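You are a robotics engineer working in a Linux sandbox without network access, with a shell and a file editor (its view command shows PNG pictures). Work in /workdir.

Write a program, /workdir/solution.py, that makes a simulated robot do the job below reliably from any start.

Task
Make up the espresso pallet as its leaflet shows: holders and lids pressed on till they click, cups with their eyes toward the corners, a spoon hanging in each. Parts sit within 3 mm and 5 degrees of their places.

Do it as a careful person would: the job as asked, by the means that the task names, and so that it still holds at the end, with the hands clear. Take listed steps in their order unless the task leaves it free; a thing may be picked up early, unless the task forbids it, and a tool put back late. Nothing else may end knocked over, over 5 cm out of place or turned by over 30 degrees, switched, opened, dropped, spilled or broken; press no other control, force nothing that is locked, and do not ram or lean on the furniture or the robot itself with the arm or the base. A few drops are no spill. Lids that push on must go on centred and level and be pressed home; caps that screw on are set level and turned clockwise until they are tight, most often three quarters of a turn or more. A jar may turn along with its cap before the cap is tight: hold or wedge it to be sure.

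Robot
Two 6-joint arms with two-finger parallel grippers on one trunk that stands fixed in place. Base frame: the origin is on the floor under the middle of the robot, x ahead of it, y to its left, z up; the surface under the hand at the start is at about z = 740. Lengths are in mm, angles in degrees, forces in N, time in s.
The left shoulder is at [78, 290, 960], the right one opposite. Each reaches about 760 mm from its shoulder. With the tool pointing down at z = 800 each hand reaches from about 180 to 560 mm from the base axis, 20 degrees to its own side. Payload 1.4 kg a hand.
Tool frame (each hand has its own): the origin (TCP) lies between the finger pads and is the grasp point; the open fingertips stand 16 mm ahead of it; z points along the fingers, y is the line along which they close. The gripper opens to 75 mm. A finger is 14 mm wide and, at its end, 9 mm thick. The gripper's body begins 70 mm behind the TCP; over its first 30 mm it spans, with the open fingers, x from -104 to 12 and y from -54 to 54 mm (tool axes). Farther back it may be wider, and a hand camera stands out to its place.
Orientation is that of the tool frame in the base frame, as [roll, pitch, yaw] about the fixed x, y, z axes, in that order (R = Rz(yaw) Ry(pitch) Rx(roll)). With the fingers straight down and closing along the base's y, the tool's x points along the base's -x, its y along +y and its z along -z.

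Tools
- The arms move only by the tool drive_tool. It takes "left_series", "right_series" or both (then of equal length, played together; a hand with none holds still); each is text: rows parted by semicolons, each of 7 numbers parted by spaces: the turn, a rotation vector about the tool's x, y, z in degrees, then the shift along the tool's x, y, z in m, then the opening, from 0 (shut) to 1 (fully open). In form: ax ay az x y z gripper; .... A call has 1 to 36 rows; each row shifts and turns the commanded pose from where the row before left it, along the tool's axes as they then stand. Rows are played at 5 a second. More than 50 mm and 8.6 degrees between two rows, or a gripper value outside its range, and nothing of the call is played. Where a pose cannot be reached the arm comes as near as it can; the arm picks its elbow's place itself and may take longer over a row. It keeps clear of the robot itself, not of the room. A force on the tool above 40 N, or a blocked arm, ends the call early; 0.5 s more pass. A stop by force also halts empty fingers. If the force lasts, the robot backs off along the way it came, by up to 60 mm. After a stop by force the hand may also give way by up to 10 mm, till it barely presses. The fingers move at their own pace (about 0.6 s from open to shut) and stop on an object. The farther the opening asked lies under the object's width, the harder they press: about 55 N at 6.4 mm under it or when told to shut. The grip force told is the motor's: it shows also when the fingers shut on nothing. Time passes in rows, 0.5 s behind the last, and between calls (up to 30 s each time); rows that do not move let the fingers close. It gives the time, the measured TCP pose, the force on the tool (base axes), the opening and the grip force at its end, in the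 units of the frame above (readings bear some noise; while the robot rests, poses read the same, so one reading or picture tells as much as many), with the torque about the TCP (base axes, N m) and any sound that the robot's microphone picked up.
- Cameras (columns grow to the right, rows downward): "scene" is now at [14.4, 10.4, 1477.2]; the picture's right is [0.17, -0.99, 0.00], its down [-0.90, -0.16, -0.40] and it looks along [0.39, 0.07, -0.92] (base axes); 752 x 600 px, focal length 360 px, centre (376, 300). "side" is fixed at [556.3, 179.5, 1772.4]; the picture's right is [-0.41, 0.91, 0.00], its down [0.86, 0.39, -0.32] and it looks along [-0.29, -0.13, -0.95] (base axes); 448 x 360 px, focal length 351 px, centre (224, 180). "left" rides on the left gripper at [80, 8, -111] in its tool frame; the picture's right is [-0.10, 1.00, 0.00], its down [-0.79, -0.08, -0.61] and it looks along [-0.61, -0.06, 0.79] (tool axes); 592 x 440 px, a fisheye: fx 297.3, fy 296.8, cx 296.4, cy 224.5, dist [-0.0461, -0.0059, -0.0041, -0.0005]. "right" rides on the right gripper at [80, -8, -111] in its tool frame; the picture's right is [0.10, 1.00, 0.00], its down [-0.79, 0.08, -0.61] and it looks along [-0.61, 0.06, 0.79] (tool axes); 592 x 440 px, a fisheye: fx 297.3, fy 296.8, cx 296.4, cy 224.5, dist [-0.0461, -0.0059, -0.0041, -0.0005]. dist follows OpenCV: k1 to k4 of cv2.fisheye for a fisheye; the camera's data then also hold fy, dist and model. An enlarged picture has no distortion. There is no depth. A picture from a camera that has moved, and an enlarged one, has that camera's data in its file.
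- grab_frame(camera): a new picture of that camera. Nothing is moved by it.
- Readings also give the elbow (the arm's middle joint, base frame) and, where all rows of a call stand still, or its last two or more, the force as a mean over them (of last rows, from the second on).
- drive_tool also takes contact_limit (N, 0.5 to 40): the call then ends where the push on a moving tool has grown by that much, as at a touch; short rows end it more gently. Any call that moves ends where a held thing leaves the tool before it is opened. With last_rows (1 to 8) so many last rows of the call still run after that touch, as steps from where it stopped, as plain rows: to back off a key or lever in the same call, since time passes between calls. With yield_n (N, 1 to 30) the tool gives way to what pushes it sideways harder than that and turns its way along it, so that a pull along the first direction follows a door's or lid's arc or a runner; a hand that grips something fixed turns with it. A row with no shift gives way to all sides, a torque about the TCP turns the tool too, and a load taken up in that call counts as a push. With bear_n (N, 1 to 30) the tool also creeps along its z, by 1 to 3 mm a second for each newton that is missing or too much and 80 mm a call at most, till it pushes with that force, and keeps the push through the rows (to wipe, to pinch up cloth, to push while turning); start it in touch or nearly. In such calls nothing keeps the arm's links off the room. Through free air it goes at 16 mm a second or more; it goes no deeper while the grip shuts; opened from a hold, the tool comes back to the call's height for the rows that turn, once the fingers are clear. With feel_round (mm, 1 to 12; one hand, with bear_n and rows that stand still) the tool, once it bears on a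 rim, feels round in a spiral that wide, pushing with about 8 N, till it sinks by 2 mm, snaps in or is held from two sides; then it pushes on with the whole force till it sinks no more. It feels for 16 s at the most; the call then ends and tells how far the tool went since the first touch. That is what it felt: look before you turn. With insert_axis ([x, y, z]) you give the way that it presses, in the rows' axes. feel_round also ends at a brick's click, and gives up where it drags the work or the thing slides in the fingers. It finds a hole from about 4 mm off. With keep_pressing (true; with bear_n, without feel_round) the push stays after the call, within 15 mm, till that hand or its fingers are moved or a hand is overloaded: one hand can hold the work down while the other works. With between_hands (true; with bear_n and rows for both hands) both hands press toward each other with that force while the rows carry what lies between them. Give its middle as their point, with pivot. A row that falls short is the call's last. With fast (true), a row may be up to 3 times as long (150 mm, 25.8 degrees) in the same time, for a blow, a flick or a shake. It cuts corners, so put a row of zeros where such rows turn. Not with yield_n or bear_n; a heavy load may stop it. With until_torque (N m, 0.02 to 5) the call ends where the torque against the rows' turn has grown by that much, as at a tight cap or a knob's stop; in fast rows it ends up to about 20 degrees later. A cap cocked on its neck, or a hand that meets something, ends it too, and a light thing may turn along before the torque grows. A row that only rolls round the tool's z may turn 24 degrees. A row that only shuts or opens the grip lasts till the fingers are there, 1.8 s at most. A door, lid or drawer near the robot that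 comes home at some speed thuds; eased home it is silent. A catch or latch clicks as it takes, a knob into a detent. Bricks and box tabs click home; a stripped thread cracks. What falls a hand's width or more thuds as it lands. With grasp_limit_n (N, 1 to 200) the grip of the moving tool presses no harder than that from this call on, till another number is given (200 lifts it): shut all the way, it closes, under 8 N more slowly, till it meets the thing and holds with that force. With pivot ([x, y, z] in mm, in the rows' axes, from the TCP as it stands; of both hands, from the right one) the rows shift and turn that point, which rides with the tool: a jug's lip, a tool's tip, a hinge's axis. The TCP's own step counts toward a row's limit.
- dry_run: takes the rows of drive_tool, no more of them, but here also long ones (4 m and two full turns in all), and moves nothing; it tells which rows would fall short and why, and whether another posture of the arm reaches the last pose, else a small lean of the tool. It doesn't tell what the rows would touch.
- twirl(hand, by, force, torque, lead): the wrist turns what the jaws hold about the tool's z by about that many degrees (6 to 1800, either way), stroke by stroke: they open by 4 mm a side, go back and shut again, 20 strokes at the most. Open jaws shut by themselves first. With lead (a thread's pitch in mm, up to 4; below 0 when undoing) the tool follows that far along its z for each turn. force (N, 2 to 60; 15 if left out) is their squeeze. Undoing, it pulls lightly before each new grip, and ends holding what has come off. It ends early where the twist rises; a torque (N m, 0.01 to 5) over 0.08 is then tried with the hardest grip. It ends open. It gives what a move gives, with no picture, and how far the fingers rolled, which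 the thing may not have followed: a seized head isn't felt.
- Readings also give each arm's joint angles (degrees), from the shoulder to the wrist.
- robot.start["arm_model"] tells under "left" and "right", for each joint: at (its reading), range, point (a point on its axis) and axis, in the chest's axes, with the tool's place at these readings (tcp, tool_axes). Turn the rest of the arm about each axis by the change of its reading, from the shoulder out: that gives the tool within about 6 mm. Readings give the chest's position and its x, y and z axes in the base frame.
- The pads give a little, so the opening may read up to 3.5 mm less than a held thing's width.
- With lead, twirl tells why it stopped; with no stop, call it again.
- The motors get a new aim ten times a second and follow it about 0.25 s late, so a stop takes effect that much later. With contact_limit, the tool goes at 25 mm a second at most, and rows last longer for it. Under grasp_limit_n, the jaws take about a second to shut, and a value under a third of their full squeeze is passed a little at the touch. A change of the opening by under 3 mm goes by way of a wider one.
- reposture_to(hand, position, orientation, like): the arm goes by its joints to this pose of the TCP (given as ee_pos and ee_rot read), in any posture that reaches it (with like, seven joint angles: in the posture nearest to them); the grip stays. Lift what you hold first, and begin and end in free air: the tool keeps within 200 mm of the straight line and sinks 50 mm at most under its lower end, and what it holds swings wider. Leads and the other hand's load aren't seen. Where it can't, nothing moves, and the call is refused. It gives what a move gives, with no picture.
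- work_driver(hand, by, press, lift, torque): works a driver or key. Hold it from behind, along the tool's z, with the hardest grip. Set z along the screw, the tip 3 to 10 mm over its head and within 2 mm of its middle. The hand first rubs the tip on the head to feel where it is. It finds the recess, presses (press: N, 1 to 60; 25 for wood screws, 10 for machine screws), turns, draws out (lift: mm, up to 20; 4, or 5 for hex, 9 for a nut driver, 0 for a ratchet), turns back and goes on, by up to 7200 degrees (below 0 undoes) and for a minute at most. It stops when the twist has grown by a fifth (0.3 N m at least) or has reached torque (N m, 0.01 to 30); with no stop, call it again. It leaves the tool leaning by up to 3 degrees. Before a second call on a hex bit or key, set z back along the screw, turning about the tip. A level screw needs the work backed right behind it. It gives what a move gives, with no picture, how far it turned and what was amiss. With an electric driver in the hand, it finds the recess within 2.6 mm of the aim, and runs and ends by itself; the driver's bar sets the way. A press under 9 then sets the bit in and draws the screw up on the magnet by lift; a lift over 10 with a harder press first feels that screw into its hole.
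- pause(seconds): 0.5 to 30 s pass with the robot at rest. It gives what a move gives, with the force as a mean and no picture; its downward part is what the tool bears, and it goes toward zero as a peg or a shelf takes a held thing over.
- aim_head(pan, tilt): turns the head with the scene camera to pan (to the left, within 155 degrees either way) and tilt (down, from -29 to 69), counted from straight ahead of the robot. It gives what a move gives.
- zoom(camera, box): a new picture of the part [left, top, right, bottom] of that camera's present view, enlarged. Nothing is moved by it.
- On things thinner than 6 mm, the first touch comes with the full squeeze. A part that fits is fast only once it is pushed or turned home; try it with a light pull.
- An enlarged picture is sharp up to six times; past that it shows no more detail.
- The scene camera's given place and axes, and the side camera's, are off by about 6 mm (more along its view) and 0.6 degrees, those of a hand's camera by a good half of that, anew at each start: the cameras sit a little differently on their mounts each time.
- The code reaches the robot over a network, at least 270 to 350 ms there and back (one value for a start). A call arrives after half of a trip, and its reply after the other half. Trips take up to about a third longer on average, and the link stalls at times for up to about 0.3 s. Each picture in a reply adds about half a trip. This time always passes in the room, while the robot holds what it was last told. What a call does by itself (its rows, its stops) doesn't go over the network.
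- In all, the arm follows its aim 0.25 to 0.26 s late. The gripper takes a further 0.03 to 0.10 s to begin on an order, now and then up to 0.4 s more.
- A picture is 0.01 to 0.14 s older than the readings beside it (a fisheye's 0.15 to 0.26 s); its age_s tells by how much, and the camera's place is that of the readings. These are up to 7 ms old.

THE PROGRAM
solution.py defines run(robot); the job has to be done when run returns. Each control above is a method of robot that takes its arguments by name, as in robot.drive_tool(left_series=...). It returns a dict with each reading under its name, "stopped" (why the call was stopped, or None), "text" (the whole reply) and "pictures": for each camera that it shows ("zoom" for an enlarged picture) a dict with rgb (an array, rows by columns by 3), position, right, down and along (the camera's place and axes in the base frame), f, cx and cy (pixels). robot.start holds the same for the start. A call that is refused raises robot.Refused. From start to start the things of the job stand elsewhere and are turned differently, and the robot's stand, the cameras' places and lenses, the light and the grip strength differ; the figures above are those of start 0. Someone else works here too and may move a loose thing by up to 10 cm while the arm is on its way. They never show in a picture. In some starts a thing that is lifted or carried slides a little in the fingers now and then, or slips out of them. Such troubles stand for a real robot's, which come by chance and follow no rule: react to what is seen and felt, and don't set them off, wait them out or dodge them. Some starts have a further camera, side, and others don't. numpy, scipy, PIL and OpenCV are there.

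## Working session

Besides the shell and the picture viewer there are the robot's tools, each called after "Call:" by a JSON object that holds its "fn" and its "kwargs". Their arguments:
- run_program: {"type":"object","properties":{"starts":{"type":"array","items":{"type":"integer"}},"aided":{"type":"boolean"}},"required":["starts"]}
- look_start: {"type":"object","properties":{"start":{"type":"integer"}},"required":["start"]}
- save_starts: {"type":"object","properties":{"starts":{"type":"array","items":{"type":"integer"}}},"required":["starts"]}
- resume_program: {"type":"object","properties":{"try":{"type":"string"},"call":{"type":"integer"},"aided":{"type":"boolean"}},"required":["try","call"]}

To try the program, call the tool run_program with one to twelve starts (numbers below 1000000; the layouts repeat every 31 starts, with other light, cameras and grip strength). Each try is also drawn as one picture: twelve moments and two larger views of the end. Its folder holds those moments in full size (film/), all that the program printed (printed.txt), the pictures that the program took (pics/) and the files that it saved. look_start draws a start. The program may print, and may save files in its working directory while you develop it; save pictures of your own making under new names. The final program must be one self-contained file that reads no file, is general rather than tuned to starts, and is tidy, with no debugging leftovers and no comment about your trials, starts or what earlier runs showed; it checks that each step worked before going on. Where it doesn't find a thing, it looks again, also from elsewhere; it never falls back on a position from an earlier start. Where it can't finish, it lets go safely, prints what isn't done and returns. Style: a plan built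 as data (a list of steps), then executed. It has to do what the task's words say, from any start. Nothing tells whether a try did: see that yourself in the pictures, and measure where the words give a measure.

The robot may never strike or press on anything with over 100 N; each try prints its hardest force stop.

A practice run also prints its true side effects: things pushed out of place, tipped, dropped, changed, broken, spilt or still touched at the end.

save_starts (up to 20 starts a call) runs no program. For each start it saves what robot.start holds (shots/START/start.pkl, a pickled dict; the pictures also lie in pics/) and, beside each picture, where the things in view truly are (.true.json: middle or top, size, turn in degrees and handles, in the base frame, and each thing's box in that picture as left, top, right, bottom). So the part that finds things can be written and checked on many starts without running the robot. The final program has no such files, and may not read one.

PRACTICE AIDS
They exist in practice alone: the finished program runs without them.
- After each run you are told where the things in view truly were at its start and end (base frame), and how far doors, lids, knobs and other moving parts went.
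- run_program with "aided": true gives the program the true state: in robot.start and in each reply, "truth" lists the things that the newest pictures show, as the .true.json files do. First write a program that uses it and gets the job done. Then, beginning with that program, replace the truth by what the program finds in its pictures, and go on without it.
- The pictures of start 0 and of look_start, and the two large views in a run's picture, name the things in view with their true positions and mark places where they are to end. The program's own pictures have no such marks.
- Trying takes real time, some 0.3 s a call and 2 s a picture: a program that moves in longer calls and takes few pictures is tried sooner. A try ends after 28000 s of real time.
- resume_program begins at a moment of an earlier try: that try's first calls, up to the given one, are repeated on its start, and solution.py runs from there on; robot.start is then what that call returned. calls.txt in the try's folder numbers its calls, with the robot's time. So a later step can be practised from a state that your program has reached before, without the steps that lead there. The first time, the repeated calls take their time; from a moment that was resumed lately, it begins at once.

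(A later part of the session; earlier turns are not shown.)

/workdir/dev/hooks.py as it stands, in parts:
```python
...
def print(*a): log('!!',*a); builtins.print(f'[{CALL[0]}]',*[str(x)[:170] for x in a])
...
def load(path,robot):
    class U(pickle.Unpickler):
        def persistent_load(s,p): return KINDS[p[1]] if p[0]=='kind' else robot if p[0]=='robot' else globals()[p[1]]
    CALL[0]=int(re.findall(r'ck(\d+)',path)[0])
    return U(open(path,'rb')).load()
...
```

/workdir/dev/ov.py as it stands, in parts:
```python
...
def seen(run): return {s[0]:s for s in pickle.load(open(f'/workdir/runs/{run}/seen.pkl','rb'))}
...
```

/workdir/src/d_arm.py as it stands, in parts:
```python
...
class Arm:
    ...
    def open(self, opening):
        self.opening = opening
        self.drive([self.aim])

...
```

```bash
cd /workdir; for s in 62 38 39 40; do echo "=== $s"; grep -E "CYC|SLOT|BUILT|!!|END" runs/021_start$s/log.txt | cut -c1-260; done
```

```text
=== 62
[61] SLOT 0 189.7237102985382
[331] BUILT 681.8158943653107
[353] CYC cup lean 2.5 h0 p2 h 8 at [0.6 8.6] w [17.9, 17.9, 17.9] pre [-0.7 -0.6] [(-43.0, 2), (-42.0, 3)] post True [4. 2.] [(823.0, -42.0, 4), (811.0, -42.0, 0)] 
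[374] CYC cup lean 2.5 h1 p-4 h 46 at [1. 8.9] w [18.4, 18.4, 18.4] pre [-2.7 -0.2] [(-42.0, 2), (-41.0, 4)] post True [6.3 -0.3] [(823.0, -42.0, 6), (811.0, -41.0, 0)] 
[395] CYC cup lean 2.5 h0 p2 h 15 at [0.2 8.2] w [18.0, 18.0, 18.0] pre [-0.2 0. ] [(-40.0, 3), (-39.0, 3)] post True [6. -2.4] [(823.0, -38.0, 7), (811.0, -38.0, 0)] 
[415] CYC cup lean 2.5 h-0 p2 h 30 at [-0. 8.3] w [17.7, 17.7, 17.7] pre [-1.4 -0.3] [(-37.0, 5), (-40.0, 6)] post True [6.2 -7.8] [(823.0, -38.0, 8), (811.0, -39.0, 0)] 
[439] CYC cup lean 2.5 h0 p2 h 46 at [0.9 8.8] w [18.2, 18.2, 18.2] pre [-2.3 -0.7] [(-39.0, 4), (-42.0, 3)] post True [2.9 3.5] [(823.0, -43.0, 6), (811.0, -42.0, 0)] 
[459] CYC cup lean 0 h-2 p-3 h 8 at [1.1 8.1] w [18.1, 18.1, 18.1] pre [0.9 -0.6] [(-39.0, 3), (-40.0, 3)] post True [6.1 -0.5] [(823.0, -39.0, 5), (811.0, -40.0, 0)] 
[481] CYC cup lean 0 h1 p2 h 46 at [0.7 8. ] w [17.8, 17.8, 17.8] pre [-0.4 -0.3] [(-41.0, 2), (-42.0, 0)] post True [4.3 -2. ] [(823.0, -45.0, 5), (811.0, -42.0, 0)] 
[502] CYC cup lean 0 h-2 p-4 h 15 at [-0.4 7.9] w [18.1, 18.1, 18.1] pre [0.6 -1.3] [(-42.0, 2), (-41.0, 1)] post True [0.5 -0.2] [(823.0, -39.0, 1), (811.0, -41.0, 0)] 
[524] CYC cup lean 0 h3 p-0 h 30 at [0.1 9. ] w [18.1, 18.1, 18.1] pre [-0.2 -0.2] [(-41.0, 1), (-42.0, 0)] post True [5.7 3.5] [(823.0, -44.0, 7), (811.0, -44.0, 0)] 
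[544] CYC cup lean 0 h0 p2 h 46 at [0.6 7.8] w [17.9, 17.9, 17.9] pre [0.1 -1.2] [(-43.0, 1), (-40.0, 0)] post True [4.2 -2.1] [(823.0, -42.0, 5), (811.0, -42.0, 0)] 
[562] CYC cup lean 2.5 h0 p4 h 8 at [-0.1 7.8] w [18.1, 18.1, 18.1] pre [0.5 -0.6] [(-42.0, 4), (-42.0, 1)] post True [5.7 0.1] [(823.0, -42.0, 7), (811.0, -42.0, 0)] 
[582] CYC cup lean 2.5 h0 p2 h 46 at [-0.1 8.7] w [17.9, 17.9, 17.9] pre [-2. -0.8] [(-41.0, 2), (-42.0, 0)] post True [3.3 -2.4] [(823.0, -44.0, 4), (811.0, -43.0, 0)] 
[604] CYC cup lean 2.5 h-1 p-3 h 15 at [-0.2 8. ] w [17.6, 17.6, 17.6] pre [-0.6 -0.6] [(-43.0, 3), (-41.0, 2)] post True [5.9 0.1] [(823.0, -42.0, 7), (811.0, -41.0, 0)] 
[626] CYC cup lean 2.5 h0 p2 h 30 at [-0.3 8.6] w [18.2, 18.2, 18.2] pre [-1.5 -0.1] [(-43.0, 1), (-42.0, 1)] post True [1.2 0.2] [(823.0, -43.0, 2), (811.0, -42.0, 0)] 
[649] CYC cup lean 2.5 h0 p-1 h 46 at [0.3 8.7] w [18.1, 18.1, 18.1] pre [-2.4 -0.9] [(-43.0, 2), (-42.0, 1)] post True [2.8 -5.5] [(823.0, -42.0, 6), (811.0, -43.0, 0)] 
[670] CYC cup lean 0 h1 p-3 h 8 at [-1.4 7.3] w [17.8, 17.8, 17.8] pre [-0.6 -0.8] [(-42.0, 1), (-41.0, 0)] post True [6.1 -2.6] [(823.0, -39.0, 6), (811.0, -41.0, 0)] 
[691] CYC cup lean 0 h1 p2 h 46 at [0.5 7.5] w [18.1, 18.1, 18.1] pre [-0.2 -0.9] [(-41.0, 2), (-42.0, 0)] post True [-3.2 -2.7] [(824.0, -42.0, 3), (811.0, -42.0, 0)] 
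[711] CYC cup lean 0 h-0 p3 h 15 at [1.8 8.6] w [17.8, 17.8, 17.8] pre [-0.1 -1. ] [(-41.0, 2), (-41.0, 0)] post True [4.6 -5.5] [(823.0, -42.0, 6), (811.0, -44.0, 0)] 
[731] CYC cup lean 0 h-1 p-5 h 30 at [-1.5 8.1] w [17.8, 17.8, 17.8] pre [-0.4 -0.5] [(-41.0, 2), (-43.0, 3)] post True [2.8 2.3] [(823.0, -42.0, 3), (811.0, -42.0, 0)] 
[751] CYC cup lean 0 h2 p-3 h 46 at [0.5 9. ] w [17.9, 17.9, 17.9] pre [-0.7 -0.9] [(-44.0, 2), (-40.0, 0)] post True [-1. 3.1] [(823.0, -43.0, 1), (811.0, -40.0, 0)] 
[774] CYC cup lean 2.5 h-179 p7 h 8 at [-2.9 9.8] w [18.2, 18.1, 18.1] pre [-2.6 0.9] [(-47.0, 5), (-41.0, 0)] post True [6.1 -0.4] [(823.0, -41.0, 7), (811.0, -41.0, 0)] 
[796] CYC cup lean 2.5 h0 p2 h 46 at [-0.3 7.5] w [17.9, 17.9, 17.9] pre [-2.6 -1. ] [(-41.0, 1), (-41.0, 2)] post True [-4.6 -5.7] [(824.0, -37.0, 5), (811.0, -41.0, 0)] 
[818] CYC cup lean 2.5 h0 p5 h 15 at [3.2 8.7] w [18.6, 18.6, 18.0] pre [-1.6 -0.7] [(-36.0, 9), (-39.0, 6)] post True [6.1 -2.7] [(823.0, -40.0, 7), (811.0, -40.0, 0)] 
[834] CYC rack (0, 8, 0) h0 p8 h 8 at [-0.4 7.1] w [17.9, 17.9, 17.9] pre [0.4 -0.1] [(170.0, 1)] post True [-5.3 -0.8] [(789.0, 166.0, 5)] 
[852] CYC rack (-3, 8, 0) h0 p8 h 25 at [-2.4 7.5] w [17.9, 17.9, 17.9] pre [0.4 -0.1] [(167.0, 1)] post True [0.3 -4.1] [(789.0, 168.0, 5)] 
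[871] CYC rack (3, 8, 0) h0 p8 h 46 at [3.2 7.6] w [17.8, 17.8, 17.8] pre [1.2 -0.2] [(169.0, 1)] post True [-1.5 -4.6] [(789.0, 168.0, 5)] 
[888] CYC rack (0, 12, 0) h0 p8 h 8 at [0.3 12. ] w [17.9, 17.9, 17.9] pre [-0.1 -0. ] [(168.0, 3)] post True [0.3 3. ] [(789.0, 173.0, 3)] 
[906] CYC rack (-4.5, 8, 0) h0 p8 h 8 at [-4.1 7.3] w [17.9, 17.9, 17.9] pre [-0.8 -0.9] [(170.0, 1)] post True [-9.3 3.6] [(789.0, 170.0, 8)] 
[922] CYC rack (4.5, 8, 0) h0 p8 h 8 at [4.8 7.7] w [17.7, 17.7, 17.7] pre [-0.6 -0.1] [(166.0, 2)] post True [1.8 -0.8] [(789.0, 169.0, 2)] 
[941] CYC rack (0, 13.5, 0) h0 p8 h 8 at [0.8 13. ] w [17.9, 17.9, 17.9] pre [-1.5 -1.4] [(170.0, 2)] post True [-8.2 -5.1] [(789.0, 165.0, 7)] 
[960] CYC rack (-6, 8, 0) h0 p8 h 8 at [-5.8 8.7] w [18.2, 18.2, 18.2] pre [-1.1 -0.8] [(165.0, 3)] post True [-3.9 -4.9] [(789.0, 170.0, 7)] 
[977] CYC rack (6, 8, 0) h0 p8 h 8 at [5.4 8.2] w [18.3, 18.3, 18.3] pre [-0.4 0.1] [(169.0, 1)] post True [-8.7 1.1] [(789.0, 168.0, 7)] 
[996] CYC rack (0, 15, 0) h0 p8 h 8 at [-0.2 14.4] w [18.1, 18.1, 18.1] pre [0. -0.7] [(169.0, 1)] post True [-8.1 9.4] [(789.0, 169.0, 7)] 
[1013] CYC rack (-7.5, 8, 0) h0 p8 h 8 at [-7.4 9. ] w [17.9, 17.9, 17.9] pre [-0. 0.3] [(170.0, 1)] post True [-5. 1.4] [(789.0, 169.0, 5)] 
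[1022] CYC rack (7.5, 8, 0) h0 p8 grip failed the fingers missed the spoon 0.0
[1044] CYC rack (-3, 8, 0) h0 p8 h 8 at [-3.4 8.3] w [18.4, 18.1, 18.1] pre [-0.5 -0.7] [(169.0, 3)] post True [-6.5 -2.4] [(789.0, 169.0, 7)] 
[1063] CYC rack (3, 8, 0) h0 p8 h 25 at [3. 6.5] w [18.5, 18.5, 18.2] pre [0.9 0.9] [(170.0, 4)] post True [-2.4 0.5] [(789.0, 174.0, 2)] 
[1083] CYC rack (0, 12, 0) h0 p8 h 46 at [0.3 12. ] w [18.0, 18.0, 18.0] pre [0.3 -0.2] [(170.0, 1)] post True [-7. -2.1] [(789.0, 169.0, 8)] 
[1101] CYC rack (-4.5, 8, 0) h0 p8 h 8 at [-3.4 8.5] w [18.2, 18.2, 18.2] pre [0.6 -0.2] [(169.0, 0)] post True [-7.1 0.2] [(789.0, 170.0, 7)] 
[1118] CYC rack (4.5, 8, 0) h0 p8 h 8 at [4.4 8.1] w [17.8, 17.8, 17.8] pre [0.9 0. ] [(169.0, 3)] post True [0.7 3.5] [(789.0, 170.0, 2)] 
[1135] CYC rack (0, 13.5, 0) h0 p8 h 8 at [-0.1 12.6] w [18.0, 18.0, 18.0] pre [0.1 -0.8] [(170.0, 0)] post True [-3.8 1.5] [(789.0, 172.0, 3)] 
[1153] CYC rack (-6, 8, 0) h0 p8 h 8 at [-5.8 8.1] w [17.5, 17.9, 17.9] pre [0.8 1.1] [(169.0, 4)] post True [-6.1 0.3] [(789.0, 168.0, 6)] 
[1171] CYC rack (6, 8, 0) h0 p8 h 8 at [5.4 8.2] w [18.0, 18.0, 18.0] pre [0.5 0.1] [(168.0, 1)] post True [-6.7 4. ] [(789.0, 170.0, 7)] 
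[1188] CYC rack (0, 15, 0) h0 p8 h 8 at [-0.4 15.8] w [18.1, 18.1, 18.1] pre [0.5 -0.3] [(169.0, 0)] post True [-6.2 3.6] [(789.0, 167.0, 7)] 
[1196] CYC rack (-7.5, 8, 0) h0 p8 grip failed the fingers missed the spoon 10.5
[1204] !! Not done: the holder at corner 1 is not in place; the holder at corner 3 is not in place; the holder at corner 4 is not in place; the cup at corner 1 is not in place; the cup at corner 3 is not in place; the cup at corner 4 is not in place; the lid a
[1205] END t 1704.4 cpu 277.847806179
=== 38
[49] SLOT 3 182.60183548927307
[203] !! Trouble with the spoon at corner 4: the hand has no room with the spoon lying so in it.
[307] BUILT 644.2429087162018
[331] CYC cup lean 2.5 h1 p8 h 30 at [0.7 9. ] w [18.0, 18.0, 18.0] pre [-0.2 2.3] [(-137.0, 1), (-137.0, 1)] post True [-2.5 -7.7] [(824.0, -133.0, 4), (811.0, -133.0, 0)] 
[353] CYC cup lean 2.5 h-1 p10 h 46 at [2.3 8.6] w [18.0, 18.0, 18.0] pre [-0.6 1.9] [(-133.0, 6), (-136.0, 5)] post True [5.6 -5.4] [(823.0, -138.0, 6), (811.0, -137.0, 0)] 
[376] CYC cup lean 0 h179 p14 h 8 at [0.5 8.8] w [18.2, 18.2, 18.2] pre [0. -1.] [(-137.0, 3), (-136.0, 1)] post True [4.9 -3.4] [(823.0, -136.0, 7), (811.0, -136.0, 0)] 
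[398] CYC cup lean 0 h-179 p13 h 46 at [-0.3 9.2] w [17.9, 17.9, 17.9] pre [0.2 -0.8] [(-138.0, 3), (-131.0, 0)] post True [5.1 1.4] [(823.0, -130.0, 5), (811.0, -130.0, 0)] 
[423] CYC cup lean 0 h-180 p13 h 15 at [-0.5 8.8] w [18.1, 18.1, 18.1] pre [0.5 -1.1] [(-131.0, 0), (-126.0, 3)] post True [5.4 2.2] [(823.0, -127.0, 6), (811.0, -126.0, 0)] 
[444] CYC cup lean 0 h-177 p13 h 30 at [0.5 7.9] w [17.8, 17.8, 17.8] pre [1.3 -1.3] [(-132.0, 2), (-126.0, 0)] post True [-1.3 0.4] [(823.0, -118.0, 2), (811.0, -126.0, 0)] 
[465] CYC cup lean 0 h-177 p7 h 46 at [-3.5 8.8] w [17.9, 17.9, 17.9] pre [1.1 -0.7] [(-120.0, 4), (-128.0, 0)] post True [7.5 4.2] [(823.0, -127.0, 8), (811.0, -127.0, 0)] 
[486] CYC cup lean 2.5 h-179 p15 h 8 at [-0. 7.6] w [17.7, 17.7, 17.7] pre [1.7 -1.1] [(-127.0, 3), (-125.0, 0)] post True [3.7 4.5] [(823.0, -125.0, 6), (811.0, -125.0, 0)] 
[510] CYC cup lean 2.5 h1 p4 h 46 at [0.7 7.6] w [18.1, 18.1, 18.1] pre [-0.2 1.9] [(-126.0, 2), (-128.0, 0)] post True [3.3 3.3] [(823.0, -127.0, 5), (811.0, -128.0, 0)] 
[534] CYC cup lean 2.5 h-2 p5 h 15 at [-0.1 7.3] w [17.7, 17.7, 17.7] pre [1.3 1.3] [(-126.0, 3), (-126.0, 3)] post True [4.5 -4.9] [(823.0, -123.0, 4), (811.0, -126.0, 0)] 
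[558] CYC cup lean 2.5 h179 p13 h 30 at [-2.2 8.1] w [17.7, 17.7, 17.7] pre [0.6 -0.4] [(-126.0, 2), (-127.0, 6)] post True [5.1 -4.7] [(823.0, -125.0, 7), (811.0, -126.0, 0)] 
[580] CYC cup lean 2.5 h-180 p13 h 46 at [-1. 8.] w [18.0, 18.0, 18.0] pre [-0.1 -0.8] [(-126.0, 2), (-123.0, 2)] post True [2.8 1.5] [(823.0, -123.0, 2), (811.0, -123.0, 0)] 
[601] CYC cup lean 0 h-179 p11 h 8 at [0.2 8.4] w [18.1, 18.1, 18.1] pre [1. -0.6] [(-127.0, 2), (-123.0, 2)] post True [4.2 0.5] [(823.0, -122.0, 5), (811.0, -123.0, 0)] 
[620] CYC cup lean 0 h-179 p12 h 46 at [0.1 8.3] w [18.3, 18.2, 18.2] pre [1.7 -0.8] [(-122.0, 2), (-122.0, 0)] post True [1.3 -0.2] [(823.0, -122.0, 1), (811.0, -122.0, 0)] 
[641] CYC cup lean 0 h-180 p9 h 15 at [-0.9 8.7] w [18.2, 18.1, 18.1] pre [0.9 -1. ] [(-121.0, 2), (-122.0, 2)] post True [7.1 0.7] [(823.0, -122.0, 7), (811.0, -121.0, 0)] 
[664] CYC cup lean 0 h180 p15 h 30 at [-1. 7.6] w [17.9, 17.9, 17.9] pre [1.4 -1.5] [(-121.0, 0), (-120.0, 0)] post True [5.7 -1.9] [(823.0, -122.0, 6), (811.0, -121.0, 0)] 
[686] CYC cup lean 0 h179 p14 h 46 at [0.2 8.8] w [18.0, 18.0, 18.0] pre [2.3 -1.6] [(-120.0, 1), (-120.0, 0)] post True [4.4 -0.9] [(823.0, -117.0, 4), (811.0, -121.0, 0)] 
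[706] CYC cup lean 2.5 h-178 p12 h 8 at [-0.2 8.3] w [18.0, 17.9, 17.9] pre [1.4 -1.4] [(-120.0, 1), (-119.0, 1)] post True [6.3 3.4] [(823.0, -118.0, 7), (811.0, -119.0, 0)] 
[728] CYC cup lean 2.5 h-178 p14 h 46 at [0.7 8.3] w [18.0, 18.0, 18.0] pre [0.6 -2.3] [(-119.0, 4), (-122.0, 1)] post True [2.4 -1.8] [(823.0, -122.0, 3), (811.0, -122.0, 0)] 
[749] CYC cup lean 2.5 h180 p10 h 15 at [0.5 8.2] w [18.1, 18.1, 18.1] pre [1.5 -1.2] [(-124.0, 4), (-119.0, 1)] post True [4.7 3.1] [(823.0, -118.0, 5), (811.0, -119.0, 0)] 
[772] CYC cup lean 2.5 h-176 p13 h 30 at [0.5 7.9] w [18.2, 18.2, 18.2] pre [0.5 -1.4] [(-121.0, 5), (-123.0, 0)] post True [0.6 -0.6] [(823.0, -122.0, 1), (811.0, -124.0, 0)] 
[793] CYC cup lean 2.5 h178 p9 h 46 at [-1.9 8.9] w [18.4, 18.4, 18.4] pre [-0.4 -2. ] [(-116.0, 8), (-108.0, 2)] post True [6.1 -0.2] [(823.0, -106.0, 6), (811.0, -107.0, 0)] 
[811] CYC rack (0, 8, 0) h0 p24 h 8 at [-0.1 8.1] w [17.9, 17.9, 17.9] pre [-0.5 -0.2] [(-159.0, 3)] post True [-4.2 -1.2] [(789.0, -159.0, 5)] 
[830] CYC rack (0, 8, 8) h0 p24 h 8 at [-0. 8.4] w [17.6, 17.6, 17.6] pre [1.2 -0.1] [(-159.0, 1)] post True [-2.8 -3.6] [(789.0, -160.0, 4)] 
[849] CYC rack (0, 8, -15) h0 p24 h 8 at [1.8 7.6] w [17.3, 17.3, 17.3] pre [-0.5 0.2] [(-159.0, 1)] post True [-5.4 -4.7] [(789.0, -160.0, 8)] 
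[859] CYC rack (0, 8, 20) h0 p24 grip failed the fingers missed the spoon 13.4
[881] CYC rack (0, 8, -26) h0 p24 h 8 at [-0. 8.1] w [17.8, 17.8, 17.8] pre [-1.6 0.4] [(-170.0, 1)] post True [-6.3 -4.9] [(789.0, -158.0, 9)] 
[900] CYC rack (-3, 11, 15) h0 p24 h 8 at [-2.7 11.4] w [17.9, 17.9, 17.9] pre [1.3 0.7] [(-158.0, 1)] post True [-4.4 1.9] [(789.0, -155.0, 5)] 
[915] CYC rack (3, 11, -15) h0 p24 h 8 at [1.6 11. ] w [17.4, 17.4, 17.4] pre [-0.4 -0.4] [(-156.0, 2)] post True [-6. 2.1] [(789.0, -159.0, 7)] 
[932] CYC rack (-3, 11, -22) h0 p24 h 8 at [-3.1 11.7] w [17.2, 16.8, 16.8] pre [-0.9 0.5] [(-158.0, 1)] post True [-3.5 5.3] [(789.0, -159.0, 7)] 
[944] CYC rack (0, 8, 32) h0 p24 grip failed the fingers missed the spoon 8.0
[948] !! trouble the rack is not where it was
[1011] CYC rack (0, 8, 0) h0 p24 h 8 at [1.7 7.1] w [17.7, 17.7, 17.7] pre [-0.2 1.4] [(-164.0, 1)] post True [-3.2 -4.6] [(789.0, -166.0, 6)] 
[1031] CYC rack (0, 8, 8) h0 p24 h 8 at [0.9 8.6] w [17.8, 17.8, 17.8] pre [0.2 1.2] [(-167.0, 1)] post True [-5. -4.7] [(789.0, -167.0, 7)] 
[1050] CYC rack (0, 8, -15) h0 p24 h 8 at [3.2 7.9] w [17.6, 17.6, 17.6] pre [0.4 0.3] [(-163.0, 1)] post True [-2.5 -1.3] [(789.0, -165.0, 6)] 
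[1069] CYC rack (0, 8, 20) h0 p24 h 8 at [0.3 8.2] w [17.2, 16.9, 16.9] pre [1.1 -0.1] [(-167.0, 1)] post True [-3.7 1.2] [(789.0, -170.0, 4)] 
[1078] CYC rack (0, 8, -26) h0 p24 grip failed the fingers missed the spoon 9.5
[1100] CYC rack (-3, 11, 15) h0 p24 h 8 at [-3.5 10.3] w [18.1, 18.1, 18.1] pre [1.3 -0.6] [(-151.0, 2)] post True [-3.5 -4.3] [(789.0, -162.0, 6)] 
[1115] CYC rack (3, 11, -15) h0 p24 h 8 at [3.7 10.8] w [17.5, 17.5, 17.5] pre [0.1 -0.2] [(-160.0, 2)] post True [-0.5 2.8] [(789.0, -162.0, 2)] 
[1125] CYC rack (-3, 11, -22) h0 p24 grip failed the fingers missed the spoon 10.6
[1129] !! trouble the rack is not where it was
[1168] !! Not done: the holder at corner 1 is not in place; the holder at corner 2 is not in place; the holder at corner 3 is not in place; the cup at corner 1 is not in place; the cup at corner 2 is not in place; the cup at corner 3 is not in place; the lid a
[1169] END t 1807.1 cpu 307.042861822
=== 39
[47] SLOT 2 185.78414940834045
[198] BUILT 479.9525179862976
[221] CYC cup lean 2.5 h-2 p-1 h 15 at [1.6 8.3] w [18.2, 18.2, 18.2] pre [-1.6 -1. ] [(-135.0, 2), (-138.0, 0)] post True [-1.5 8.1] [(824.0, -137.0, 6), (811.0, -138.0, 0)] 
[221] CYC no move
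[238] CYC rack (0, 8, 0) h0 p16 h 8 at [0.7 7.3] w [18.2, 18.2, 18.2] pre [-0.2 -0.3] [(173.0, 0), (173.0, 1)] post True [-3.4 2.5] [(789.0, 173.0, 0), (789.0, 173.0, 4)] 
[255] CYC rack (-3, 8, 0) h0 p16 h 25 at [-2.1 8.5] w [18.1, 18.1, 18.1] pre [-0.3 0.1] [(173.0, 0), (173.0, 1)] post True [2.2 2.8] [(789.0, 173.0, 0), (789.0, 173.0, 3)] 
[272] CYC rack (3, 8, 0) h0 p16 h 46 at [3. 8.3] w [18.2, 18.2, 18.2] pre [-0.7 0.2] [(173.0, 0), (172.0, 1)] post True [-6.8 -1.6] [(789.0, 173.0, 1), (789.0, 173.0, 7)] 
[287] CYC rack (0, 12, 0) h0 p16 h 8 at [0.3 12. ] w [17.9, 17.9, 17.9] pre [0.3 -0.2] [(173.0, 1), (173.0, 2)] post True [-5.3 1.7] [(789.0, 173.0, 1), (789.0, 171.0, 6)] 
[302] CYC rack (-4.5, 8, 0) h0 p16 h 8 at [-4.5 8.5] w [17.8, 17.8, 17.8] pre [-0.2 -0.4] [(173.0, 1), (172.0, 0)] post True [-5.2 -4.6] [(789.0, 173.0, 1), (789.0, 171.0, 7)] 
[318] CYC rack (4.5, 8, 0) h0 p16 h 8 at [4.4 7.6] w [17.8, 17.8, 17.8] pre [-0.5 -0. ] [(173.0, 1), (172.0, 1)] post True [-6.4 4.2] [(789.0, 173.0, 1), (789.0, 172.0, 8)] 
[334] CYC rack (0, 13.5, 0) h0 p16 h 8 at [0.6 13.1] w [18.0, 18.0, 18.0] pre [0. 0.1] [(173.0, 2), (173.0, 1)] post True [3. -0.3] [(789.0, 173.0, 2), (789.0, 171.0, 1)] 
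[352] CYC rack (-6, 8, 0) h0 p16 h 8 at [-5.7 8.2] w [18.0, 18.0, 18.0] pre [-1.9 -1.1] [(173.0, 2), (172.0, 3)] post True [-5.3 3.4] [(789.0, 173.0, 2), (789.0, 174.0, 6)] 
[370] CYC rack (6, 8, 0) h0 p16 h 8 at [5.8 7. ] w [17.9, 17.9, 17.9] pre [0.3 -0. ] [(173.0, 2), (173.0, 2)] post True [-2.1 2. ] [(789.0, 173.0, 2), (789.0, 173.0, 3)] 
[389] CYC rack (0, 15, 0) h0 p16 h 8 at [0.2 14.1] w [18.5, 18.5, 18.5] pre [-0.8 -0.4] [(173.0, 2), (173.0, 2)] post True [-6.5 -1.1] [(789.0, 173.0, 2), (789.0, 173.0, 7)] 
[408] CYC rack (-7.5, 8, 0) h0 p16 h 8 at [-7. 8.7] w [18.0, 18.0, 18.0] pre [-1. -0.5] [(173.0, 3), (173.0, 8)] post True [-1.8 0.3] [(789.0, 173.0, 3), (789.0, 165.0, 2)] 
[417] CYC rack (7.5, 8, 0) h0 p16 grip failed the fingers missed the spoon 0.0
[439] CYC rack (-3, 8, 0) h0 p16 h 8 at [-3.3 8.5] w [18.1, 18.1, 18.1] pre [-0.2 0.1] [(173.0, 4), (173.0, 1)] post True [-5.9 1. ] [(789.0, 173.0, 4), (789.0, 173.0, 6)] 
[458] CYC rack (3, 8, 0) h0 p16 h 25 at [2.1 8.1] w [18.1, 18.1, 18.1] pre [-0.5 -0.3] [(173.0, 4), (173.0, 1)] post True [-4.9 -3.2] [(789.0, 173.0, 4), (789.0, 174.0, 6)] 
[478] CYC rack (0, 12, 0) h0 p16 h 46 at [0.6 11.8] w [17.8, 17.8, 17.8] pre [-0.2 0.6] [(173.0, 5), (173.0, 2)] post True [-5. 2.4] [(789.0, 173.0, 5), (789.0, 176.0, 5)] 
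[495] CYC rack (-4.5, 8, 0) h0 p16 h 8 at [-3.8 7.8] w [17.9, 17.9, 17.9] pre [0.5 0.6] [(173.0, 5), (173.0, 2)] post True [-4.9 -4.7] [(789.0, 173.0, 5), (789.0, 170.0, 7)] 
[511] CYC rack (4.5, 8, 0) h0 p16 h 8 at [5.3 7.2] w [17.9, 17.9, 17.9] pre [-0.4 -0.4] [(173.0, 5), (172.0, 2)] post True [-6.5 2.5] [(789.0, 173.0, 5), (789.0, 172.0, 7)] 
[527] CYC rack (0, 13.5, 0) h0 p16 h 8 at [1.1 13.8] w [18.0, 18.0, 18.0] pre [0. 0.1] [(173.0, 5), (174.0, 5)] post True [-6.3 1.8] [(789.0, 173.0, 5), (789.0, 174.0, 6)] 
[544] CYC rack (-6, 8, 0) h0 p16 h 8 at [-6. 9.1] w [18.3, 18.3, 18.3] pre [0.1 0.3] [(173.0, 6), (173.0, 1)] post True [-6.8 -1.2] [(789.0, 173.0, 6), (789.0, 173.0, 7)] 
[561] CYC rack (6, 8, 0) h0 p16 h 8 at [5.6 6.9] w [18.1, 18.1, 18.1] pre [-0. -0.4] [(173.0, 6), (173.0, 1)] post True [-4.7 -4.8] [(789.0, 173.0, 6), (789.0, 172.0, 7)] 
[564] !! Not done: the holder at corner 1 is not in place; the holder at corner 2 is not in place; the holder at corner 3 is not in place; the cup at corner 1 is not in place; the cup at corner 2 is not in place; the cup at corner 3 is not in place; the lid at
[565] END t 967.7 cpu 168.41536342
=== 40
[47] SLOT 1 176.0625240802765
[197] BUILT 463.9860634803772
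[219] CYC cup lean 2.5 h179 p14 h 46 at [-0.2 6.9] w [17.8, 17.8, 17.8] pre [-2.7 0.2] [(-140.0, 3), (-141.0, 0)] post True [-6.2 0.6] [(824.0, -141.0, 7), (811.0, -141.0, 0)] 
[241] CYC cup lean 2.5 h0 p14 h 15 at [3.1 8.1] w [18.1, 18.1, 18.1] pre [-0.4 -0.9] [(-140.0, 2), (-142.0, 0)] post True [0.6 2.7] [(823.0, -141.0, 3), (811.0, -141.0, 0)] 
[264] CYC cup lean 2.5 h179 p9 h 30 at [-2.2 9.3] w [17.9, 17.9, 17.9] pre [-2.2 0.1] [(-135.0, 0), (-139.0, 3)] post True [6.6 0.6] [(823.0, -139.0, 8), (811.0, -139.0, 0)] 
[286] CYC cup lean 2.5 h180 p15 h 46 at [-0.5 8. ] w [18.1, 17.9, 17.9] pre [-1.9 0.5] [(-143.0, 3), (-141.0, 0)] post True [-6.3 -0.3] [(824.0, -141.0, 7), (811.0, -141.0, 0)] 
[309] CYC cup lean 0 h0 p14 h 8 at [1.7 8.4] w [17.9, 17.9, 17.9] pre [-0.4 -0.6] [(-141.0, 1), (-141.0, 0)] post True [1.4 0.1] [(823.0, -145.0, 5), (811.0, -141.0, 0)] 
[333] CYC cup lean 0 h180 p9 h 46 at [-1.7 8.1] w [18.2, 18.2, 18.2] pre [0.3 -0.2] [(-147.0, 4), (-135.0, 2)] post True [4.3 4.9] [(823.0, -134.0, 8), (811.0, -134.0, 0)] 
[357] CYC cup lean 0 h179 p4 h 15 at [-1.2 9.6] w [18.4, 18.1, 18.1] pre [-0. 0.1] [(-139.0, 2), (-143.0, 0)] post True [3.9 2.3] [(823.0, -141.0, 3), (811.0, -143.0, 0)] 
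[380] CYC cup lean 0 h-178 p12 h 30 at [-0.6 7.9] w [17.8, 17.8, 17.8] pre [0.1 -0.1] [(-143.0, 1), (-143.0, 3)] post True [3.8 -0.1] [(823.0, -140.0, 3), (811.0, -142.0, 0)] 
[400] CYC cup lean 0 h-177 p12 h 46 at [1.1 8. ] w [18.0, 18.0, 18.0] pre [-0.4 -0.2] [(-142.0, 1), (-142.0, 0)] post True [0.2 0.1] [(823.0, -143.0, 1), (811.0, -142.0, 0)] 
[420] CYC cup lean 2.5 h179 p8 h 8 at [-0.1 8.3] w [18.3, 18.3, 18.3] pre [-0.6 -0.5] [(-142.0, 3), (-140.0, 0)] post True [-0.4 1.1] [(823.0, -140.0, 2), (811.0, -140.0, 0)] 
[440] CYC cup lean 2.5 h180 p8 h 46 at [-2.5 8.2] w [18.2, 18.2, 18.2] pre [-2. -0.2] [(-139.0, 5), (-146.0, 0)] post True [-1. -4.6] [(824.0, -145.0, 5), (811.0, -146.0, 0)] 
[463] CYC cup lean 2.5 h-179 p7 h 15 at [-1.1 9.5] w [17.9, 17.9, 17.9] pre [-1. 0.8] [(-149.0, 3), (-147.0, 0)] post True [3.6 4.8] [(823.0, -146.0, 6), (811.0, -147.0, 0)] 
[486] CYC cup lean 2.5 h-178 p12 h 30 at [0.1 7.9] w [18.2, 18.2, 18.2] pre [-1.4 0.2] [(-144.0, 3), (-145.0, 3)] post True [5.5 6.5] [(823.0, -145.0, 5), (811.0, -145.0, 0)] 
[509] CYC cup lean 2.5 h179 p13 h 46 at [0.7 8. ] w [18.0, 18.0, 18.0] pre [-1.9 0. ] [(-148.0, 2), (-148.0, 1)] post True [-1.4 -0.7] [(823.0, -149.0, 1), (811.0, -148.0, 0)] 
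[529] CYC cup lean 0 h180 p7 h 8 at [-0.5 8.2] w [18.3, 18.5, 18.5] pre [-0.8 0. ] [(-149.0, 6), (-146.0, 1)] post True [1.2 1.3] [(823.0, -144.0, 2), (811.0, -146.0, 0)] 
[551] CYC cup lean 0 h-178 p9 h 46 at [-2.2 7.9] w [17.7, 17.7, 17.7] pre [-0.2 0.2] [(-146.0, 1), (-145.0, 0)] post True [-1.2 0.1] [(823.0, -144.0, 2), (811.0, -145.0, 0)] 
[571] CYC cup lean 0 h-178 p7 h 15 at [-3.1 8.5] w [17.6, 17.6, 17.6] pre [-0.4 0.1] [(-145.0, 1), (-145.0, 1)] post True [1.4 -0.7] [(823.0, -144.0, 1), (811.0, -145.0, 0)] 
[593] CYC cup lean 0 h-179 p9 h 30 at [0.1 8. ] w [18.1, 18.1, 18.1] pre [-1.3 0.1] [(-146.0, 2), (-145.0, 0)] post True [6.5 0.8] [(823.0, -143.0, 6), (811.0, -144.0, 0)] 
[613] CYC cup lean 0 h-180 p15 h 46 at [-0.3 8.3] w [17.7, 17.7, 17.7] pre [-0.3 -0.3] [(-143.0, 0), (-143.0, 0)] post True [2.7 -3.4] [(823.0, -140.0, 4), (811.0, -140.0, 0)] 
[633] CYC cup lean 2.5 h-178 p11 h 8 at [0.2 7.4] w [17.6, 17.6, 17.6] pre [-0.5 0.1] [(-144.0, 4), (-143.0, 0)] post True [5.6 3.2] [(823.0, -140.0, 6), (811.0, -143.0, 0)] 
[656] CYC cup lean 2.5 h-178 p14 h 46 at [-0.6 8.3] w [18.1, 18.1, 18.1] pre [-1.2 0.3] [(-143.0, 2), (-142.0, 1)] post True [-2.9 0.1] [(823.0, -147.0, 3), (811.0, -142.0, 0)] 
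[674] CYC rack (0, 8, 0) h0 p8 h 8 at [-0.2 6.8] w [17.9, 17.9, 17.9] pre [-1.1 -0.7] [(179.0, 2)] post True [-4.6 -5. ] [(789.0, 179.0, 1), (789.0, 179.0, 7)] 
[692] CYC rack (-3, 8, 0) h0 p8 h 25 at [-2.5 8.4] w [18.2, 18.2, 18.2] pre [-0.1 -0.1] [(179.0, 4), (178.0, 1)] post True [1.7 4.3] [(789.0, 179.0, 4), (789.0, 167.0, 3)] 
[710] CYC rack (3, 8, 0) h0 p8 h 46 at [3.2 7.4] w [17.7, 17.7, 17.7] pre [-0. 0.2] [(-180.0, 3), (167.0, 1)] post True [-6.9 -5.3] [(789.0, -180.0, 3), (789.0, 178.0, 7)] 
[729] CYC rack (0, 12, 0) h0 p8 h 8 at [-0.7 11. ] w [17.9, 17.9, 17.9] pre [0.8 -0.2] [(-180.0, 3), (179.0, 2)] post True [-4.3 0. ] [(789.0, -180.0, 3), (789.0, 176.0, 4)] 
[748] CYC rack (-4.5, 8, 0) h0 p8 h 8 at [-4.8 8.4] w [18.1, 18.1, 18.1] pre [-1.3 -0.3] [(-180.0, 3), (176.0, 1)] post True [-4.8 -4.9] [(789.0, -180.0, 3), (789.0, 178.0, 7)] 
[767] CYC rack (4.5, 8, 0) h0 p8 h 8 at [5.5 8.1] w [18.1, 18.1, 18.1] pre [-2. -0.4] [(-180.0, 4), (176.0, 1)] post True [-6.9 1.1] [(789.0, -180.0, 4), (789.0, 179.0, 7)] 
[785] CYC rack (0, 13.5, 0) h0 p8 h 8 at [-0.2 14. ] w [18.0, 18.0, 17.9] pre [0.6 -0.1] [(-180.0, 4), (179.0, 7)] post True [5.4 3.3] [(789.0, -180.0, 4), (790.0, 179.0, 6)] 
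[804] !! trouble the rack is not where it was
[883] CYC rack (6, 8, 0) h0 p16 h 8 at [5.4 8.7] w [18.3, 18.0, 18.0] pre [-0.2 0.2] [(-179.0, 4), (-177.0, 5), (179.0, 6)] post True [-6.4 -2.4] [(789.0, -179.0, 4), (789.0, -180.0, 7), (789.0, 179.0, 6)] 
[900] CYC rack (0, 15, 0) h0 p16 h 8 at [0.3 15.3] w [17.7, 17.7, 17.7] pre [-0.5 -0.6] [(-179.0, 4), (-180.0, 1), (179.0, 6)] post True [-5.6 -4.7] [(789.0, -179.0, 4), (789.0, 179.0, 8), (789.0, 179.0, 6)] 
[918] CYC rack (-7.5, 8, 0) h0 p16 h 8 at [-3.7 8.8] w [18.2, 18.0, 18.0] pre [-0.5 0.3] [(-180.0, 5), (179.0, 1), (178.0, 6)] post True [-2.2 -4.6] [(789.0, -180.0, 5), (789.0, 178.0, 5), (789.0, 178.0, 6)] 
[935] CYC rack (7.5, 8, 0) h0 p16 h 8 at [6.8 8.3] w [18.2, 18.2, 18.2] pre [-0.8 0.3] [(-180.0, 5), (178.0, 1), (178.0, 6)] post True [-0.1 -0.6] [(789.0, -180.0, 5), (789.0, 178.0, 1), (789.0, 178.0, 6)] 
[954] CYC rack (-3, 8, 0) h0 p16 h 8 at [-3.7 8.7] w [18.2, 18.2, 18.2] pre [-0.2 -0.1] [(-180.0, 5), (178.0, 1), (178.0, 6)] post True [-4. -1.6] [(789.0, -180.0, 5), (789.0, 176.0, 5), (789.0, 178.0, 6)] 
[975] CYC rack (3, 8, 0) h0 p16 h 25 at [2.7 7.3] w [18.0, 18.0, 18.0] pre [-0.2 -1.2] [(-180.0, 5), (179.0, 2), (179.0, 7)] post True [-6.8 -4.4] [(789.0, -180.0, 5), (789.0, -180.0, 8), (789.0, 179.0, 7)] 
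[995] CYC rack (0, 12, 0) h0 p16 h 46 at [0.2 11.5] w [18.1, 18.1, 18.1] pre [0.5 0. ] [(-180.0, 6), (179.0, 1), (179.0, 7)] post True [-6.8 4.6] [(789.0, -180.0, 6), (789.0, -180.0, 8), (789.0, 179.0, 7)] 
[1014] CYC rack (-4.5, 8, 0) h0 p16 h 8 at [-3. 8.7] w [18.1, 18.2, 18.2] pre [-1. 0.5] [(180.0, 6), (179.0, 2), (178.0, 7)] post True [-3.6 -4.7] [(789.0, 180.0, 6), (789.0, 179.0, 6), (789.0, 178.0, 7)] 
[1018] !! Not done: the holder at corner 1 is not in place; the holder at corner 2 is not in place; the holder at corner 3 is not in place; the cup at corner 1 is not in place; the cup at corner 2 is not in place; the cup at corner 3 is not in place; the lid a
[1019] END t 1559.8 cpu 273.733953916
```

```bash
cd /workdir; cat > /tmp/creep.py <<'E'
import pickle,sys,re,numpy as np
for run in sys.argv[1:]:
    S=pickle.load(open(f'runs/{run}/seen.pkl','rb'))
    T={}
    for l in open(f'runs/{run}/calls.txt'):
        m=re.match(r'\s*(\d+)\D+?([\d.]+)',l)
        if m: T[int(m[1])]=float(m[2])
    tr={}
    for s in S:
        for t in s[-1]:
            if t['name'].endswith('spoon') and (abs(t['centre'][2]-823)<2.1 or abs(t['centre'][2]-789)<1.1):
                k=next((k for k in tr if np.hypot(k[0]-t['centre'][0],k[1]-t['centre'][1])<18),None) or (t['centre'][0],t['centre'][1],t['centre'][2])
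                tr.setdefault(k,[]).append((s[0],t['tilt']))
    print('==',run)
    for k,v in tr.items():
        out=[];last=None
        for i,(c,t) in enumerate(v):
            if t!=last or i==len(v)-1: out.append(f'{c}:{t}')
            last=t
        print(k,' '.join(out)[:400])
E
head -3 runs/021_start39/calls.txt; ls runs | tail -24; python3 /tmp/creep.py 017_start1 017_start4 021_start39 021_start40
```

```text
1 6.1 s drive_tool
2 6.7 s zoom
3 11.0 s zoom
014_start9
015_start3
015_start9
016_start9
017_start0
017_start1
017_start4
017_start5
018_start0
018_start1
018_start3
018_start9
019_start11
019_start2
019_start31
019_start36
020_start37
020_start63
020_start64
020_start70
021_start38
021_start39
021_start40
021_start62
== 017_start1
(504.0, -103.0, 789.0) 61:0 458:0
(511.0, -141.0, 789.0) 61:0 653:0
(519.0, -178.0, 789.0) 61:0 658:1 752:1
(526.0, -215.0, 789.0) 61:0 506:0
(430.0, 64.0, 823.0) 492:6 837:6
(294.0, 77.0, 823.0) 552:5 797:9 837:9
(312.0, 214.0, 823.0) 637:1 686:2 837:2
(445.0, 198.0, 823.0) 726:3 797:4 837:4
== 017_start4
(619.0, 5.0, 789.0) 62:0 429:0
(619.0, -33.0, 789.0) 62:0 436:1 480:1
(620.0, -71.0, 789.0) 62:0 485:1 632:1
(621.0, -109.0, 789.0) 62:0 485:1 531:1
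(424.0, 237.0, 823.0) 466:1 569:2 614:3 694:3
(432.0, 101.0, 823.0) 513:4 569:5 614:6 694:6
(293.0, 95.0, 823.0) 569:4 672:7 694:7
(287.0, 232.0, 823.0) 614:6 694:6
== 021_start39
(505.0, -76.0, 789.0) 52:0 271:1 333:2 388:3 438:4 494:5 543:6 561:6
(500.0, -114.0, 789.0) 52:0 271:1 333:2 407:3 421:4 477:5 543:6 561:6
(495.0, -152.0, 789.0) 52:0 237:4 254:3 271:7 286:6 301:7 317:8 333:1 351:6 369:3 388:7 407:2 421:7 438:6 477:5 494:7 526:6 543:7 561:7
(490.0, -189.0, 789.0) 52:0 152:0
(333.0, -5.0, 823.0) 196:2 219:6 561:6
== 021_start40
(482.0, -42.0, 789.0) 52:0 155:1 691:3 709:2 766:3 804:4 917:5 994:6 1014:6
(481.0, -80.0, 789.0) 52:0 155:1 691:4 709:3 766:4 804:5 882:7 899:8 917:5 934:1 953:5 974:8 1013:6 1014:6
(480.0, -156.0, 789.0) 52:0 149:0
(481.0, -118.0, 789.0) 81:0 673:7 691:3 709:7 728:4 747:7 784:6 974:7 1014:7
(218.0, 39.0, 823.0) 195:6 217:7 239:3 262:8 284:7 307:5 331:8 355:3 398:1 418:2 438:5 461:6 484:5 507:1 527:2 569:1 591:6 611:4 631:6 654:3 1014:3
```

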